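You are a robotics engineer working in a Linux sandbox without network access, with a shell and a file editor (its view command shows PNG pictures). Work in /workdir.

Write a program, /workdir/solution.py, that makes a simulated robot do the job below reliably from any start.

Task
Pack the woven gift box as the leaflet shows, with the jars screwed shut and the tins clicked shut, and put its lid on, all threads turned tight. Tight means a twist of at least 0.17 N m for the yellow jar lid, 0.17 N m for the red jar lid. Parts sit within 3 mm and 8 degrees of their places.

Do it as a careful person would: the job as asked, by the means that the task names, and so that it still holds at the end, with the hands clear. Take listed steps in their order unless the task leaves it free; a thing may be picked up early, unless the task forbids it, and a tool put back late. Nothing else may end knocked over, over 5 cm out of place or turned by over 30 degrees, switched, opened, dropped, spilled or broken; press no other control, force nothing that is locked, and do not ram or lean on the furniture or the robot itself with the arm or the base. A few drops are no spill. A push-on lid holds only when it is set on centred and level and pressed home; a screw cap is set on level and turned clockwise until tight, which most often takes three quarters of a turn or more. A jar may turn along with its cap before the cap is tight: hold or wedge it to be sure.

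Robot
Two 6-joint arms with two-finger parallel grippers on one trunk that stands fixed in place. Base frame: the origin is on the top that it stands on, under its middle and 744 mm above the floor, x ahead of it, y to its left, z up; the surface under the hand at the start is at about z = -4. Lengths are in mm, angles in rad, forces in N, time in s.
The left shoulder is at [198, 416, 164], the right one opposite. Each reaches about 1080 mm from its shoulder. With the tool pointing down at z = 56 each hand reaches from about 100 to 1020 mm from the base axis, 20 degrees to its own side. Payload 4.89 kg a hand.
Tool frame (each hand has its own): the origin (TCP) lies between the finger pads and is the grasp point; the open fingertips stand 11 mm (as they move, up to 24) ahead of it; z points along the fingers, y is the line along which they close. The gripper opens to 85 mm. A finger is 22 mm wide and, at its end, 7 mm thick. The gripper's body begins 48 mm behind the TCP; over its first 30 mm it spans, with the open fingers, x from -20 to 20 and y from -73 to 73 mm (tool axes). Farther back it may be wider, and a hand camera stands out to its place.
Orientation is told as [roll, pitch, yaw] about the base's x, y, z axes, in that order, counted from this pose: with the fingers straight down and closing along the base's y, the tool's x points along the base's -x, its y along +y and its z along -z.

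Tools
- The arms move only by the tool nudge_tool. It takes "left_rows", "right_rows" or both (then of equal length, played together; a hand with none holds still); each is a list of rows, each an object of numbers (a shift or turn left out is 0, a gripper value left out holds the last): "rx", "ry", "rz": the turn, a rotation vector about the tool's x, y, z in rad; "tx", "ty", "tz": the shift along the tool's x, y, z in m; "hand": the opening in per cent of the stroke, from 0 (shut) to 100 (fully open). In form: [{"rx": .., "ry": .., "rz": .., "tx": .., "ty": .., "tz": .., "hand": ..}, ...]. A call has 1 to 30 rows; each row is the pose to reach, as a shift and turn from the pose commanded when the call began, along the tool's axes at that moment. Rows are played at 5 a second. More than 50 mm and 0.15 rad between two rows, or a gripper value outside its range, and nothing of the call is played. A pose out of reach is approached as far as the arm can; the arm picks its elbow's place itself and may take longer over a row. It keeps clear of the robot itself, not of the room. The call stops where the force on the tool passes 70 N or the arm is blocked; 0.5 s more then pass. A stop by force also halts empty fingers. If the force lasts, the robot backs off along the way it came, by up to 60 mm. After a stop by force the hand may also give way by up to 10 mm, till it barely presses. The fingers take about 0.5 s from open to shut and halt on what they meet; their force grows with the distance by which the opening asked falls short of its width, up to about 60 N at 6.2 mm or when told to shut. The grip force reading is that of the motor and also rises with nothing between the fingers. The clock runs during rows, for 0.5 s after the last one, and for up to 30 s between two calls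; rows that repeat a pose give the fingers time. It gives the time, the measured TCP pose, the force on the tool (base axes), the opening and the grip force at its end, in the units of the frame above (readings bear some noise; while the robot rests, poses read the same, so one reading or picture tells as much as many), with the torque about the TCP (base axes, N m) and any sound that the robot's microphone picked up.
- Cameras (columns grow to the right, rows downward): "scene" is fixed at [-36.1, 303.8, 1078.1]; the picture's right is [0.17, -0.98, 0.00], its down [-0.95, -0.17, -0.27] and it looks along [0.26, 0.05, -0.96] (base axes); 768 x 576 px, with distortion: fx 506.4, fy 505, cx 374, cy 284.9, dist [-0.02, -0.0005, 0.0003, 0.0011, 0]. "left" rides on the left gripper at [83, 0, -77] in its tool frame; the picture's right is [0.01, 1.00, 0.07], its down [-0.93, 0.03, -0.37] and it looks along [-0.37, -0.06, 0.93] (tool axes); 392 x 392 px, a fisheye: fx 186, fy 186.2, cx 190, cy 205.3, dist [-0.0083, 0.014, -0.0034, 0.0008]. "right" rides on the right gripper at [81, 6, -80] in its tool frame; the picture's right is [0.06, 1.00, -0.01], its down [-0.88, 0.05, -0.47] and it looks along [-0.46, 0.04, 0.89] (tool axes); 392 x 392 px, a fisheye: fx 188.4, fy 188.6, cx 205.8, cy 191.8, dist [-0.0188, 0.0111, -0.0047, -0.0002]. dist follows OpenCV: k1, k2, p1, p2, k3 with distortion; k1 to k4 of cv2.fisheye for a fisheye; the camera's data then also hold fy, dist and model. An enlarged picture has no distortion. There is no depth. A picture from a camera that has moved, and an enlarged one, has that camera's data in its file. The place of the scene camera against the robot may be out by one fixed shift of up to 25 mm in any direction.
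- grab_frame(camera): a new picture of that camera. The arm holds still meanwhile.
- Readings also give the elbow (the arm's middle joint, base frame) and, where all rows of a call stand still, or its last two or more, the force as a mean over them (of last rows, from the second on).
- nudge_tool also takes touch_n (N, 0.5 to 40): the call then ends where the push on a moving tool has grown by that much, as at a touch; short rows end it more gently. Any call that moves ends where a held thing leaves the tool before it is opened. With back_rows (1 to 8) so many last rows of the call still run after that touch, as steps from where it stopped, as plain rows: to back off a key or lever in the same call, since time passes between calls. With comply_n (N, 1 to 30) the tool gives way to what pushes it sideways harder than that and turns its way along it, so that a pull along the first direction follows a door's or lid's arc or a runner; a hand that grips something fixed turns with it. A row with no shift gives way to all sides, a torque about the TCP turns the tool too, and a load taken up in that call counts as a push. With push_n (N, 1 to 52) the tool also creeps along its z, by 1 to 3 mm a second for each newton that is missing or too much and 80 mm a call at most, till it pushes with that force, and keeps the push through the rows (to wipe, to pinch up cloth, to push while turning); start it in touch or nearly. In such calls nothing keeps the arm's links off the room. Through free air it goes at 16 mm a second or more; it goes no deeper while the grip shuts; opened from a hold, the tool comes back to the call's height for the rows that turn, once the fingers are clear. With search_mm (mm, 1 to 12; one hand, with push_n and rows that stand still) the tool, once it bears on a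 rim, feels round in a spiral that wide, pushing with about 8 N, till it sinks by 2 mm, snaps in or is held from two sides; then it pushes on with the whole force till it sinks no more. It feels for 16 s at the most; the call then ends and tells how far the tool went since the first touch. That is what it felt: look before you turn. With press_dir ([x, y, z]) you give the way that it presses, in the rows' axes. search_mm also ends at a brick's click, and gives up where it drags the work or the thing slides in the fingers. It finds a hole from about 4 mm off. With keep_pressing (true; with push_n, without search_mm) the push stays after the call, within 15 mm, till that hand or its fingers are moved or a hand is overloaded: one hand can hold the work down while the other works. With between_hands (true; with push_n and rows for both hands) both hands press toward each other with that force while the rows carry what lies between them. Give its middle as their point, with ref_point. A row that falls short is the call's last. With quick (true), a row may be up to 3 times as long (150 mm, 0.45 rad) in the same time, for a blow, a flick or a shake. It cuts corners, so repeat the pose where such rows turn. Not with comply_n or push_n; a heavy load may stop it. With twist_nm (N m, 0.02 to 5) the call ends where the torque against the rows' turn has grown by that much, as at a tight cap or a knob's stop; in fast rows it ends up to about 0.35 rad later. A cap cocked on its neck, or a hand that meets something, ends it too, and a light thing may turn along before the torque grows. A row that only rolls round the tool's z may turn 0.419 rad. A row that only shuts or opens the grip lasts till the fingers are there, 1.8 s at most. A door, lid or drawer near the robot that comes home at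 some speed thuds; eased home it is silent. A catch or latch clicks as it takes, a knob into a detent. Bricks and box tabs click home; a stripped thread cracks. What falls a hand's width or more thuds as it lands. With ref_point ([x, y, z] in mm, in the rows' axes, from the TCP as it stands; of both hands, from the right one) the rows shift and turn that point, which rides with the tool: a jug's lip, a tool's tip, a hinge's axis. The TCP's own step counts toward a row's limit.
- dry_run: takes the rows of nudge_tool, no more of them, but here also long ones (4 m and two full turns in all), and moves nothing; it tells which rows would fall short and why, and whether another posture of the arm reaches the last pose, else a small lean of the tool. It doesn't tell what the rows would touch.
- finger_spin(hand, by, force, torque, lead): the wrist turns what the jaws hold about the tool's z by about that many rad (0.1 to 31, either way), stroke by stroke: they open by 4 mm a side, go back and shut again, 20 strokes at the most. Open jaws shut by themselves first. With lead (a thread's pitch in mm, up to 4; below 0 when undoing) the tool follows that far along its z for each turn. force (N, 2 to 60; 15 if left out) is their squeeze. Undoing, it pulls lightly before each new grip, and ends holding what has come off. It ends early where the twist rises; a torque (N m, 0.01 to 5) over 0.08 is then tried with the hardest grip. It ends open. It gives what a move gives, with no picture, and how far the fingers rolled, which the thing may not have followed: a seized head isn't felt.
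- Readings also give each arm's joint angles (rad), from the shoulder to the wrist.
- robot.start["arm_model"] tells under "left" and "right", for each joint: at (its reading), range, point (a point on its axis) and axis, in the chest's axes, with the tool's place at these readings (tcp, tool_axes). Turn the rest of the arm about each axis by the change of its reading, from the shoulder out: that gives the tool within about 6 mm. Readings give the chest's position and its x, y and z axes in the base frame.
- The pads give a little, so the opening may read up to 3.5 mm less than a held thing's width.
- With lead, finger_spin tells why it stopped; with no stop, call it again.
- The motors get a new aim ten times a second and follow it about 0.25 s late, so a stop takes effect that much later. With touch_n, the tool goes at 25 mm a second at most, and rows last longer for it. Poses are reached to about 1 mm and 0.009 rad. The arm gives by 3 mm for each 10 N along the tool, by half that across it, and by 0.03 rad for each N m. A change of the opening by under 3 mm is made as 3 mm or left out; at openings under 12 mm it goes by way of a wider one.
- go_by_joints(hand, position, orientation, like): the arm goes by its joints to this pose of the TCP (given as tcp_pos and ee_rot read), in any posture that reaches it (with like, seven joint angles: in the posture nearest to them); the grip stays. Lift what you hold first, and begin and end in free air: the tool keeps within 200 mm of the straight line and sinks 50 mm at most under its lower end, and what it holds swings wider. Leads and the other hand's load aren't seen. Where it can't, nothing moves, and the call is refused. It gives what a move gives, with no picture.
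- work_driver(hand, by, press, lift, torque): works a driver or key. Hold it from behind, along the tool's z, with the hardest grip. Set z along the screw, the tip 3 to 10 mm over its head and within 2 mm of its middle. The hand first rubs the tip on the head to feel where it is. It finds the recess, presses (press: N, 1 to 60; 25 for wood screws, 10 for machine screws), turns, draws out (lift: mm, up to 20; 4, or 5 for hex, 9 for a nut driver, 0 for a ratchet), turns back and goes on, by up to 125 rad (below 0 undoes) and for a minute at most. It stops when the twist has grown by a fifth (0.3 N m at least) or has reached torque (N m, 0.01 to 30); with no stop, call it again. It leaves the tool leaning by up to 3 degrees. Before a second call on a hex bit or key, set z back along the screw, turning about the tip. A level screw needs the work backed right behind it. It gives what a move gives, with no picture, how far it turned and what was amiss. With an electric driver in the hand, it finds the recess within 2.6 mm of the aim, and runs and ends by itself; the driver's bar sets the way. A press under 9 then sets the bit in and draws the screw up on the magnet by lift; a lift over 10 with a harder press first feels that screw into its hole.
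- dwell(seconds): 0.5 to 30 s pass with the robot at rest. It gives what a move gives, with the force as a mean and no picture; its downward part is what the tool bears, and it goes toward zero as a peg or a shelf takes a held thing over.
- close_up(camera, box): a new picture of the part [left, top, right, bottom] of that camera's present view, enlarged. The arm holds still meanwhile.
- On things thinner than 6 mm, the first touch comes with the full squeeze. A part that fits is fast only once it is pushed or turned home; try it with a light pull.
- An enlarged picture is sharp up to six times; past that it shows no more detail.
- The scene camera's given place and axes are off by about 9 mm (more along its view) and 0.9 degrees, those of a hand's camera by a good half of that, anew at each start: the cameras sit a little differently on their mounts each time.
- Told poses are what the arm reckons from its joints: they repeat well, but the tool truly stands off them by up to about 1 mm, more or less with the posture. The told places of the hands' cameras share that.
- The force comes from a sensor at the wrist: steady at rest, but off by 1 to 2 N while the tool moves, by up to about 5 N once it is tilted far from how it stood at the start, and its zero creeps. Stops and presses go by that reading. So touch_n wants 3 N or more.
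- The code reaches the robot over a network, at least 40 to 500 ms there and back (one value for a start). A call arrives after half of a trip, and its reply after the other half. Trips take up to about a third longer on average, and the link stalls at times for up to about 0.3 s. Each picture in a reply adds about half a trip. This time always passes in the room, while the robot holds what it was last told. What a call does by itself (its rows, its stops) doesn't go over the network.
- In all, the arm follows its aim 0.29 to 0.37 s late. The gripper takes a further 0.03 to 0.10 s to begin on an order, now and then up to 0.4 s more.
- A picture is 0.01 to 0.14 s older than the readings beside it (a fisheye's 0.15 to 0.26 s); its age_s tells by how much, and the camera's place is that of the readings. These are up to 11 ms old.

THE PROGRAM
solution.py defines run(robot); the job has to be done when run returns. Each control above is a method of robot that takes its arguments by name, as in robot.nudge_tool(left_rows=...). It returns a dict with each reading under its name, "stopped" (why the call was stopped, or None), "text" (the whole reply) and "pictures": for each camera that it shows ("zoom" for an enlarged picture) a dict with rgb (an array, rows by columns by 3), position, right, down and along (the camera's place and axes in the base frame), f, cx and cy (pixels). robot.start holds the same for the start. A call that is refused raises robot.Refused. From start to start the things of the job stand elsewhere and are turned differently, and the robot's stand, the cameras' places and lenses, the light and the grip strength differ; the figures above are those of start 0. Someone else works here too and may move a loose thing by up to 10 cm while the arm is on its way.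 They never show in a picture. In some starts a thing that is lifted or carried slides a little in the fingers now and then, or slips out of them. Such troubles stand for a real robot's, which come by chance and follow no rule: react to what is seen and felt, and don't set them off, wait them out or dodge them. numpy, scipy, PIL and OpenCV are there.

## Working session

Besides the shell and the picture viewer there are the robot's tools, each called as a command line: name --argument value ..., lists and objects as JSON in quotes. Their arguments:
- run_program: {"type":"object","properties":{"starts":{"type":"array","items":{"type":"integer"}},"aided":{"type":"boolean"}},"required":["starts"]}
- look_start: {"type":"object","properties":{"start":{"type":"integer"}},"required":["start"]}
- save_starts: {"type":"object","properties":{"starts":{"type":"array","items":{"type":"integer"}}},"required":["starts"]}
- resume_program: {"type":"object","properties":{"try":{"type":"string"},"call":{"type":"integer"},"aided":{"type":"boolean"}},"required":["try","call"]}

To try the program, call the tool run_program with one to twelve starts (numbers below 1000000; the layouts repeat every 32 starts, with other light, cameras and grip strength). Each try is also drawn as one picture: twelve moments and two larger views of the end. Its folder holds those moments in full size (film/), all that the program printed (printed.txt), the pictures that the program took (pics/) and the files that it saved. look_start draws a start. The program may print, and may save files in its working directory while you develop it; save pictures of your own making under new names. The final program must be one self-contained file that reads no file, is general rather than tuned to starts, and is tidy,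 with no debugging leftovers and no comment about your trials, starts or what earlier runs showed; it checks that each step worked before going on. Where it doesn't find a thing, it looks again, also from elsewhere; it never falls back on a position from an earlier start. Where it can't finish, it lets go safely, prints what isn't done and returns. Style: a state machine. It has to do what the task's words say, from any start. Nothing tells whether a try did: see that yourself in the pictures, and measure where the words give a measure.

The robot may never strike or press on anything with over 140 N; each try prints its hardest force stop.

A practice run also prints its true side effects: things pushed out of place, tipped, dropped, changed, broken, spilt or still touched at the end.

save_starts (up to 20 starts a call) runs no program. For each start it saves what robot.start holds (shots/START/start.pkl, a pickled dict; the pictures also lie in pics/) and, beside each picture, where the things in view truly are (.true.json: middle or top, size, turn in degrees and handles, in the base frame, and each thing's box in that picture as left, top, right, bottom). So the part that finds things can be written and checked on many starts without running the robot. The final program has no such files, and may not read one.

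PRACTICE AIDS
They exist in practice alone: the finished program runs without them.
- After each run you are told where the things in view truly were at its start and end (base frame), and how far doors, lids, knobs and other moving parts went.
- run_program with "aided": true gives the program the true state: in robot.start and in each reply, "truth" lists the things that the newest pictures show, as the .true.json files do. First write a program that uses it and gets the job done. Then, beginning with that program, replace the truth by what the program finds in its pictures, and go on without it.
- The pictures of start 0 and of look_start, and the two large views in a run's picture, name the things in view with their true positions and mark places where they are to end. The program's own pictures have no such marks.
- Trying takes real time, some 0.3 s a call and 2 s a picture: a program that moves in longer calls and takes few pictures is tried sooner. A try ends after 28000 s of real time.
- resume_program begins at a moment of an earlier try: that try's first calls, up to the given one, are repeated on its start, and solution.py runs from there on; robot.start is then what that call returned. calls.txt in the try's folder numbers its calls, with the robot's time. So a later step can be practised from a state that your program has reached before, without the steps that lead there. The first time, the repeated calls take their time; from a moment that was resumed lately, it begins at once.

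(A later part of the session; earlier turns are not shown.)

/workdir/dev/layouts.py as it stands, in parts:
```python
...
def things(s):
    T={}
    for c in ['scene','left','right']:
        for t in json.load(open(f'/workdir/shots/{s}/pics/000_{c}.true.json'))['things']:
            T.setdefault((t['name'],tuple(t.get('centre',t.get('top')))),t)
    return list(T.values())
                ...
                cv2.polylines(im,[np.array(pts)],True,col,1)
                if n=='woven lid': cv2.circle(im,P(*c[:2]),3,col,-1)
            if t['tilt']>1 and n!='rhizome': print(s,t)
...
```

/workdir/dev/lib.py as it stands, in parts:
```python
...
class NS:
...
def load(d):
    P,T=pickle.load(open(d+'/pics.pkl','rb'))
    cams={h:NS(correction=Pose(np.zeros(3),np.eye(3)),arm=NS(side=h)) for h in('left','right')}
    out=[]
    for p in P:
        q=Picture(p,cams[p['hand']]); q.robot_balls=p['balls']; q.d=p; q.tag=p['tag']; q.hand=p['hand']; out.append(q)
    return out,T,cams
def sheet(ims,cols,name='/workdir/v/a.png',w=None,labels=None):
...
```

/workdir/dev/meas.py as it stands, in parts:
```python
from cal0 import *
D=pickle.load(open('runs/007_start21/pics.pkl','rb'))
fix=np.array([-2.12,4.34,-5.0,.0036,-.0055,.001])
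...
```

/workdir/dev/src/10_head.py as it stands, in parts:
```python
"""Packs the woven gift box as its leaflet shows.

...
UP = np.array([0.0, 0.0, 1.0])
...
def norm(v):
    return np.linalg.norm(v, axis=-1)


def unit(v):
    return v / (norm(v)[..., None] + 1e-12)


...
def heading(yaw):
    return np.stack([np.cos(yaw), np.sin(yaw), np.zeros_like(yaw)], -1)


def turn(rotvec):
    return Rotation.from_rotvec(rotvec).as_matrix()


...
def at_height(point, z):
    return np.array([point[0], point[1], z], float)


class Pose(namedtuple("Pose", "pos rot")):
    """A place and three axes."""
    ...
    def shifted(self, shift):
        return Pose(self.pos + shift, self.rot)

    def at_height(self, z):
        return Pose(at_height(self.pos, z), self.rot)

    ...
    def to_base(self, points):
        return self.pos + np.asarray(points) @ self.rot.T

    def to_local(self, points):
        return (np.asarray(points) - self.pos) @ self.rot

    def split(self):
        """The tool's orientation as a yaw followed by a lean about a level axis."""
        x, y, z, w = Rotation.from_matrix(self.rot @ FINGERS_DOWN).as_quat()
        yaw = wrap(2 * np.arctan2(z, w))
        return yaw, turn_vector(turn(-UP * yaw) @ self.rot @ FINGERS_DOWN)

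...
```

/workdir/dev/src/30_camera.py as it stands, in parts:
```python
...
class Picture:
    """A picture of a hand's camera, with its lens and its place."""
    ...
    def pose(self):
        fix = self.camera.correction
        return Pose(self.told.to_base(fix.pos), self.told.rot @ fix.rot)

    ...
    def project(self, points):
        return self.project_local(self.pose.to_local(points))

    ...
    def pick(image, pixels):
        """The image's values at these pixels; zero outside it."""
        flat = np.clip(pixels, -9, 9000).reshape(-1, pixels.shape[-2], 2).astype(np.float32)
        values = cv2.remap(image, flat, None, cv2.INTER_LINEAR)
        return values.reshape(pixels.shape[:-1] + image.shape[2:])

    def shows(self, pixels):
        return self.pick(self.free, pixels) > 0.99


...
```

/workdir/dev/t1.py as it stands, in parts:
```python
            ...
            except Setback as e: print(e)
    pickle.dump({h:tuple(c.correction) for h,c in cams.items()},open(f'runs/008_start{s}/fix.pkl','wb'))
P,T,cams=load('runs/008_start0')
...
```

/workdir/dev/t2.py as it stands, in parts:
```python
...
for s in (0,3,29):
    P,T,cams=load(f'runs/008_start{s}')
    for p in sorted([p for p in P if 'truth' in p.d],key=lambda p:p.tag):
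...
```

View /workdir/v/a.png

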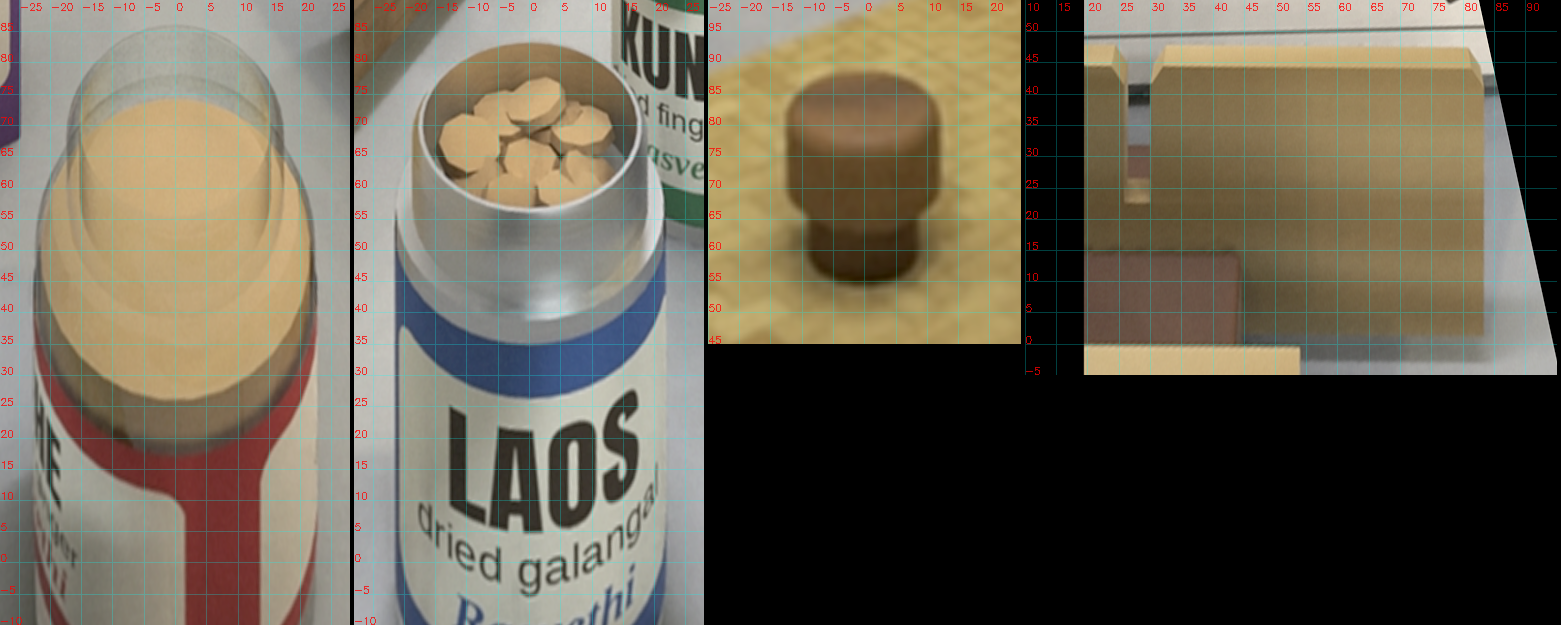

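```bash
cd /workdir
cat > dev/src/40_edges.py <<'EOF'
# ---------------------------------------------------------------- fitting edge models

class Edges(namedtuple("Edges", "points along outward sign")):
    """Points on a thing's edges. sign: 1 brighter inside, -1 darker inside, 0 any change."""

    def __add__(self, other):
        return Edges(*(np.concatenate(pair) for pair in zip(self, other)))

    def placed(self, pose, scale):
        return Edges(pose.to_base(self.points * scale), self.along @ pose.rot.T,
                     self.outward @ pose.rot.T, self.sign)

    def only(self, chosen):
        return Edges(*(field[chosen] for field in self))


def ring(radius, z, sign=0, count=48):
    outward = heading(np.arange(count) * 2 * np.pi / count)
    return Edges(radius * outward + z * UP, np.cross(UP, outward), outward, np.full(count, sign))


def sides(axis, offset, span, z, sign, count):
    """Two facing straight edges at plus and minus offset on a level axis."""
    outward = np.repeat([np.eye(3)[axis], -np.eye(3)[axis]], count, axis=0)
    along = np.cross(UP, outward)
    spread = np.tile(np.linspace(-span, span, count), 2)[:, None]
    return Edges(offset * outward + spread * along + z * UP, along, outward, np.full(2 * count, sign))


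def rectangle(half_x, half_y, z, sign=0, count=14):
    return (sides(0, half_x, 0.88 * half_y, z, sign, count)
            + sides(1, half_y, 0.88 * half_x, z, sign, round(count * half_x / half_y)))


def shades(rgb):
    """Brightness and two colour axes, as logarithms, so that steps don't depend on the light."""
    axes = np.array([[1, 1, 1], [2.4, -2.4, 0], [1.2, 1.2, -2.4]], np.float32) / 3
    return np.log(rgb.astype(np.float32) + 20) @ axes.T


def edge_strength(steps, sign):
    """How well changes of shade, taken outward across an edge, suit its sign."""
    return np.where(sign == 0, norm(steps), np.maximum(-sign * steps[..., 0], 0))


def in_picture(picture, edges):
    """The edges' pixels, their outward normals there, and the pixels to a millimetre."""
    pixels = picture.project(edges.points)
    along = unit(picture.project(edges.points + 0.1 * edges.along) - pixels)
    normals = along[:, ::-1] * [1, -1]
    outward = picture.project(edges.points + 0.1 * edges.outward) - pixels
    normals *= np.sign((normals * outward).sum(-1, keepdims=True))
    local = picture.pose.to_local(edges.points.mean(0))
    return pixels, normals, picture.focal[0] / (local[2] if picture.fisheye is None else norm(local))


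def search_edges(pictures, edges, pose, scale, shifts, spins, blur=0.6):
    """Of all these shifts and turns of a pose, the one at which the edges show best."""
    scores = np.zeros((len(spins), len(shifts)))
    for picture in pictures:
        width = max(1.0, blur * in_picture(picture, edges.placed(pose, scale))[2])
        image = cv2.GaussianBlur(shades(picture.rgb), (0, 0), width)
        for i, spin in enumerate(spins):
            placed = edges.placed(Pose(pose.pos, turn(spin) @ pose.rot), scale)
            across = width * in_picture(picture, placed)[1]
            pixels = picture.project(placed.points + shifts[:, None])
            strength = edge_strength(picture.pick(image, pixels + across)
                                     - picture.pick(image, pixels - across), edges.sign)
            shown = picture.shows(pixels + across) & picture.shows(pixels - across)
            scores[i] += np.where(shown, strength / (strength + 0.15), 0.15).mean(1)
    spin, shift = np.unravel_index(scores.argmax(), scores.shape)
    return Pose(pose.pos + shifts[shift], turn(spins[spin]) @ pose.rot)


def lattice(first, second, step):
    """Shifts that span plus and minus two vectors."""
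    a, b = (np.linspace(-1, 1, 2 * int(np.ceil(norm(v) / step)) + 1)[:, None] * v for v in (first, second))
    return (a[:, None] + b).reshape(-1, 3)


def nearest_edges(picture, placed, reach):
    """Looks across each model edge for the picture's: its pixel, normal, and whether shown and found."""
    pixels, normals, density = in_picture(picture, placed)
    image = cv2.GaussianBlur(shades(picture.rgb), (0, 0), 0.8)
    span = max(reach * density, 2.0)
    offsets = np.arange(-np.ceil(span) - 1.5, np.ceil(span) + 1.75, 0.5)
    line = pixels[:, None] + offsets[:, None] * normals[:, None]
    sideways = (normals[:, ::-1] * [1, -1])[:, None]
    profile = np.mean([picture.pick(image, line + k * sideways) for k in (-1.5, 0, 1.5)], 0)
    strength = edge_strength(profile[:, 4:] - profile[:, :-4], placed.sign[:, None])
    before, middle, after = strength[:, :-2], strength[:, 1:-1], strength[:, 2:]
    offsets = offsets[3:-3]
    rating = middle * (middle >= before) * (middle >= after) * np.exp(-(offsets / span) ** 2)
    best = np.arange(len(pixels)), rating.argmax(1)
    bow = np.minimum(before[best] - 2 * middle[best] + after[best], -1e-6)
    offset = offsets[best[1]] + np.clip(0.25 * (before[best] - after[best]) / bow, -0.5, 0.5)
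    shown = picture.shows(line).all(1)
    return pixels + offset[:, None] * normals, normals / density, shown, shown & (rating[best] > 0.025)


Fit = namedtuple("Fit", "pose scale support shown")


def fit_edges(pictures, edges, pose, scale, freedoms, reaches=(1.5, 0.8, 0.6), slack=0.3):
    """Settles a model onto the pictures' edges.

    Each row of freedoms is a likely change: a shift, a turn and a change of scale.
    """
    freedoms = np.asarray(freedoms, float)
    amounts = np.zeros(len(freedoms))

    def changed(amounts):
        change = amounts @ freedoms
        return Pose(pose.pos + change[:3], turn(change[3:6]) @ pose.rot), scale + change[6]

    def misses(amounts):
        points = edges.placed(*changed(amounts)).points
        parts = [((picture.project(points) - pixels) * normals).sum(-1)[found]
                 for picture, (pixels, normals, _, found) in zip(pictures, matches)]
        return np.concatenate(parts + [0.5 * slack * amounts])

    for reach in reaches:
        matches = [nearest_edges(picture, edges.placed(*changed(amounts)), reach) for picture in pictures]
        result = least_squares(misses, amounts, loss="cauchy", f_scale=slack * reach / reaches[-1],
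                               max_nfev=12)
        amounts = result.x
    shown = sum(match[2].sum() for match in matches)
    close = (np.abs(result.fun[:-len(amounts)]) < 1.5 * slack).sum()
    return Fit(*changed(amounts), close / max(shown, 1), shown / (len(pictures) * len(edges.sign)))


def freedoms(shift=(0, 0, 0), spin=(0, 0, 0), scale=0.0, axes=np.eye(3)):
    """Rows for fit_edges: likely shifts along and turns about the given axes."""
    rows = np.zeros((7, 7))
    rows[:3, :3], rows[3:6, 3:6], rows[6, 6] = (axes * shift).T, (axes * spin).T, scale
    return rows[rows.any(1)]


EOF
cat >> dev/lib.py <<'EOF'
def draw(p,placed,im=None,k=1,col=(0,255,0)):
    im=cv2.resize(p.rgb,None,fx=k,fy=k,interpolation=cv2.INTER_CUBIC) if im is None else im
    for uv in (p.project(placed.points)+.5)*k-.5: cv2.circle(im,tuple(np.round(np.clip(uv,-99,9999)*16).astype(int).tolist()),12,col,-1,cv2.LINE_AA,4)
    return im
def tpose(t): return Pose(at_height(t['centre'],t['foot_top_z'][0]),turn(UP*np.radians(t['yaw'])))
def tscale(T):
    d={t['name']:t for t in T}; return (d['woven gift box']['size'][0]+d['woven lid']['size'][0]+d['long divider']['size'][0])/(188.2+189.2+166)
EOF
cat > dev/t3.py <<'EOF'
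from lib import *
from layouts import things
sets=[]
for s in (0,3,29):
    P,T,cams=load(f'runs/008_start{s}')
    for h,c in pickle.load(open(f'runs/008_start{s}/fix.pkl','rb')).items(): cams[h].correction=Pose(*c)
    sets+=[(p,p.d['truth'],tscale(T)) for p in P if 'truth' in p.d]
D=pickle.load(open('runs/007_start21/pics.pkl','rb')); cam=NS(correction=Pose(np.array([-2.12,4.34,-5.0]),turn([.0036,-.0055,.001])))
T={t['name']:t for t in things(21)}
sets+=[(Picture(D[i],cam),T[D[i]['tag']],tscale(things(21))) for i in (66,68,70,72)]
ims=[]
for key,e,z in (('turmeric|ginger',ring(21.6,52),66),('fingerroot|galangal',ring(21,58)+ring(17.9,72,1)+ring(17.2,72,-1),72)):
  for p,t,s in sets:
    if not any(k in t['name'] for k in key.split('|')): continue
    po=search_edges([p],e,tpose(t),s,lattice(np.array([6,0,0]),np.array([0,6,0]),.5),np.zeros((1,3)),.3)
    f=fit_edges([p],e,po,s,freedoms((5,5,0)))
    print(t['name'],f.pose.pos[:2]-t['centre'][:2],round(f.support,2),p.pose.pos-f.pose.pos)
    r,a=np.meshgrid(np.arange(13,23,.05),np.arange(0,6.28,.03))
    im=p.pick(p.rgb,p.project(f.pose.pos+s*(r[...,None]*heading(a)+z*UP))).copy()
    for k in range(13,23): cv2.line(im,((k-13)*20,0),((k-13)*20,8),(0,255,0)); cv2.putText(im,str(k),((k-13)*20-6,18),0,.3,(0,255,0))
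    ims.append(im)
sheet(ims,8)
B=[Picture(d,cam) for d in D if d['hand']=='left' and d['tag']=='box']; t=T['woven gift box']; s=tscale(things(21))
po=tpose(t)
for nm,hx,hy,z,sg in (('inner',83.6,55.1,50,-1),('flat',85.1,56.6,50,1),('ledge',94,65.5,35,0)):
    f=fit_edges(B,rectangle(hx,hy,z,sg),po,s,freedoms((5,5,5),(0,0,.05),.03)); print(nm,f.pose.pos,f.scale/s,f.support)
    for ax,o,sp in((0,hx,hy),(1,hy,hx)):
        top=f.pose.shifted(UP*z*f.scale); g=fit_edges(B,sides(ax,o,sp*.8,0,sg,20),top,s,freedoms((1,1,0),scale=.03)); print('   ',ax,o*g.scale/s,(top.pos[2]+8)/s,g.support)
for p,t,s in sets:
    for nm,hx,hy,z,sg in (('woven gift box',83.6,55.1,50,-1),('woven lid',92.5,64,62,0)):
        if t['name']==nm:
            top=tpose(t).shifted(UP*z*s)
            print(nm,[(round(o*(g:=fit_edges([p],sides(ax,o,sp*.8,0,sg,20),top,s,freedoms((3,3,0),(0,0,.03),.03),(3,1.5,.8))).scale/s,2),round(g.support,2)) for ax,o,sp in((0,hx,hy),(1,hy,hx))])
EOF
python3 dev/t3.py | sed 's/np.float64//g'
```

```text
yellow turmeric jar [0.23 0.15] 1.0 [ -0.79  -1.14 225.42]
red ginger jar [0.81 0.12] 1.0 [ -1.56  -1.11 226.42]
red ginger jar [0.11 1.01] 0.85 [ -4.6    3.72 236.76]
yellow turmeric jar [0.43 1.07] 0.94 [ -5.1    3.24 237.48]
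red ginger jar [ 0.26 -0.94] 0.92 [  2.6    1.96 233.57]
yellow turmeric jar [ 0.42 -0.5 ] 1.0 [  2.33   1.62 233.87]
yellow turmeric jar [-0.84 -0.51] 0.83 [  8.99  -2.17 229.85]
red ginger jar [ 1.18 -0.85] 0.92 [  8.29  -0.08 228.87]
green fingerroot tin [ 0.55 -0.13] 0.9 [ -0.8   -1.06 225.63]
blue galangal tin [0.04 0.38] 0.74 [ -0.7   -1.57 226.63]
blue galangal tin [0.33 1.49] 0.83 [ -4.94   3.04 236.86]
green fingerroot tin [0.69 1.14] 0.79 [ -5.06   3.57 237.38]
blue galangal tin [ 0.27 -0.03] 0.69 [ -2.39   2.74 233.28]
green fingerroot tin [ 0.41 -0.45] 0.84 [  2.45   1.57 233.87]
green fingerroot tin [0.36 0.28] 0.67 [  6.5   -6.41 229.36]
blue galangal tin [-0.57  0.16] 0.67 [  7.44  -6.83 229.25]
inner [270.7   19.39  -8.5 ] 1.001608681897333 0.8373626373626374
    0 83.73489724637639 49.61284489846431 0.8307692307692308
    1 55.19036283154438 49.61284489846431 0.8538461538461538
flat [270.92  19.4   -7.75] 1.0078941105103358 0.545054945054945
    0 85.58994551166037 50.6311893273409 0.6076923076923076
    1 57.238858530658575 50.6311893273409 0.6019230769230769
ledge [270.72  19.31 -10.24] 0.9996501336793701 0.5893665158371041
    0 94.00899181368443 32.89946836210004 0.5307692307692308
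    1 65.46187499164019 32.89946836210004 0.6288461538461538
woven gift box [((84.38), (1.0)), ((55.64), (1.0))]
woven lid [((93.29), (1.0)), ((64.88), (1.0))]
woven gift box [((85.32), (1.0)), ((56.28), (1.0))]
woven lid [((94.18), (1.0)), ((65.49), (1.0))]
woven gift box [((83.82), (1.0)), ((55.32), (1.0))]
woven lid [((92.44), (1.0)), ((64.27), (1.0))]
```

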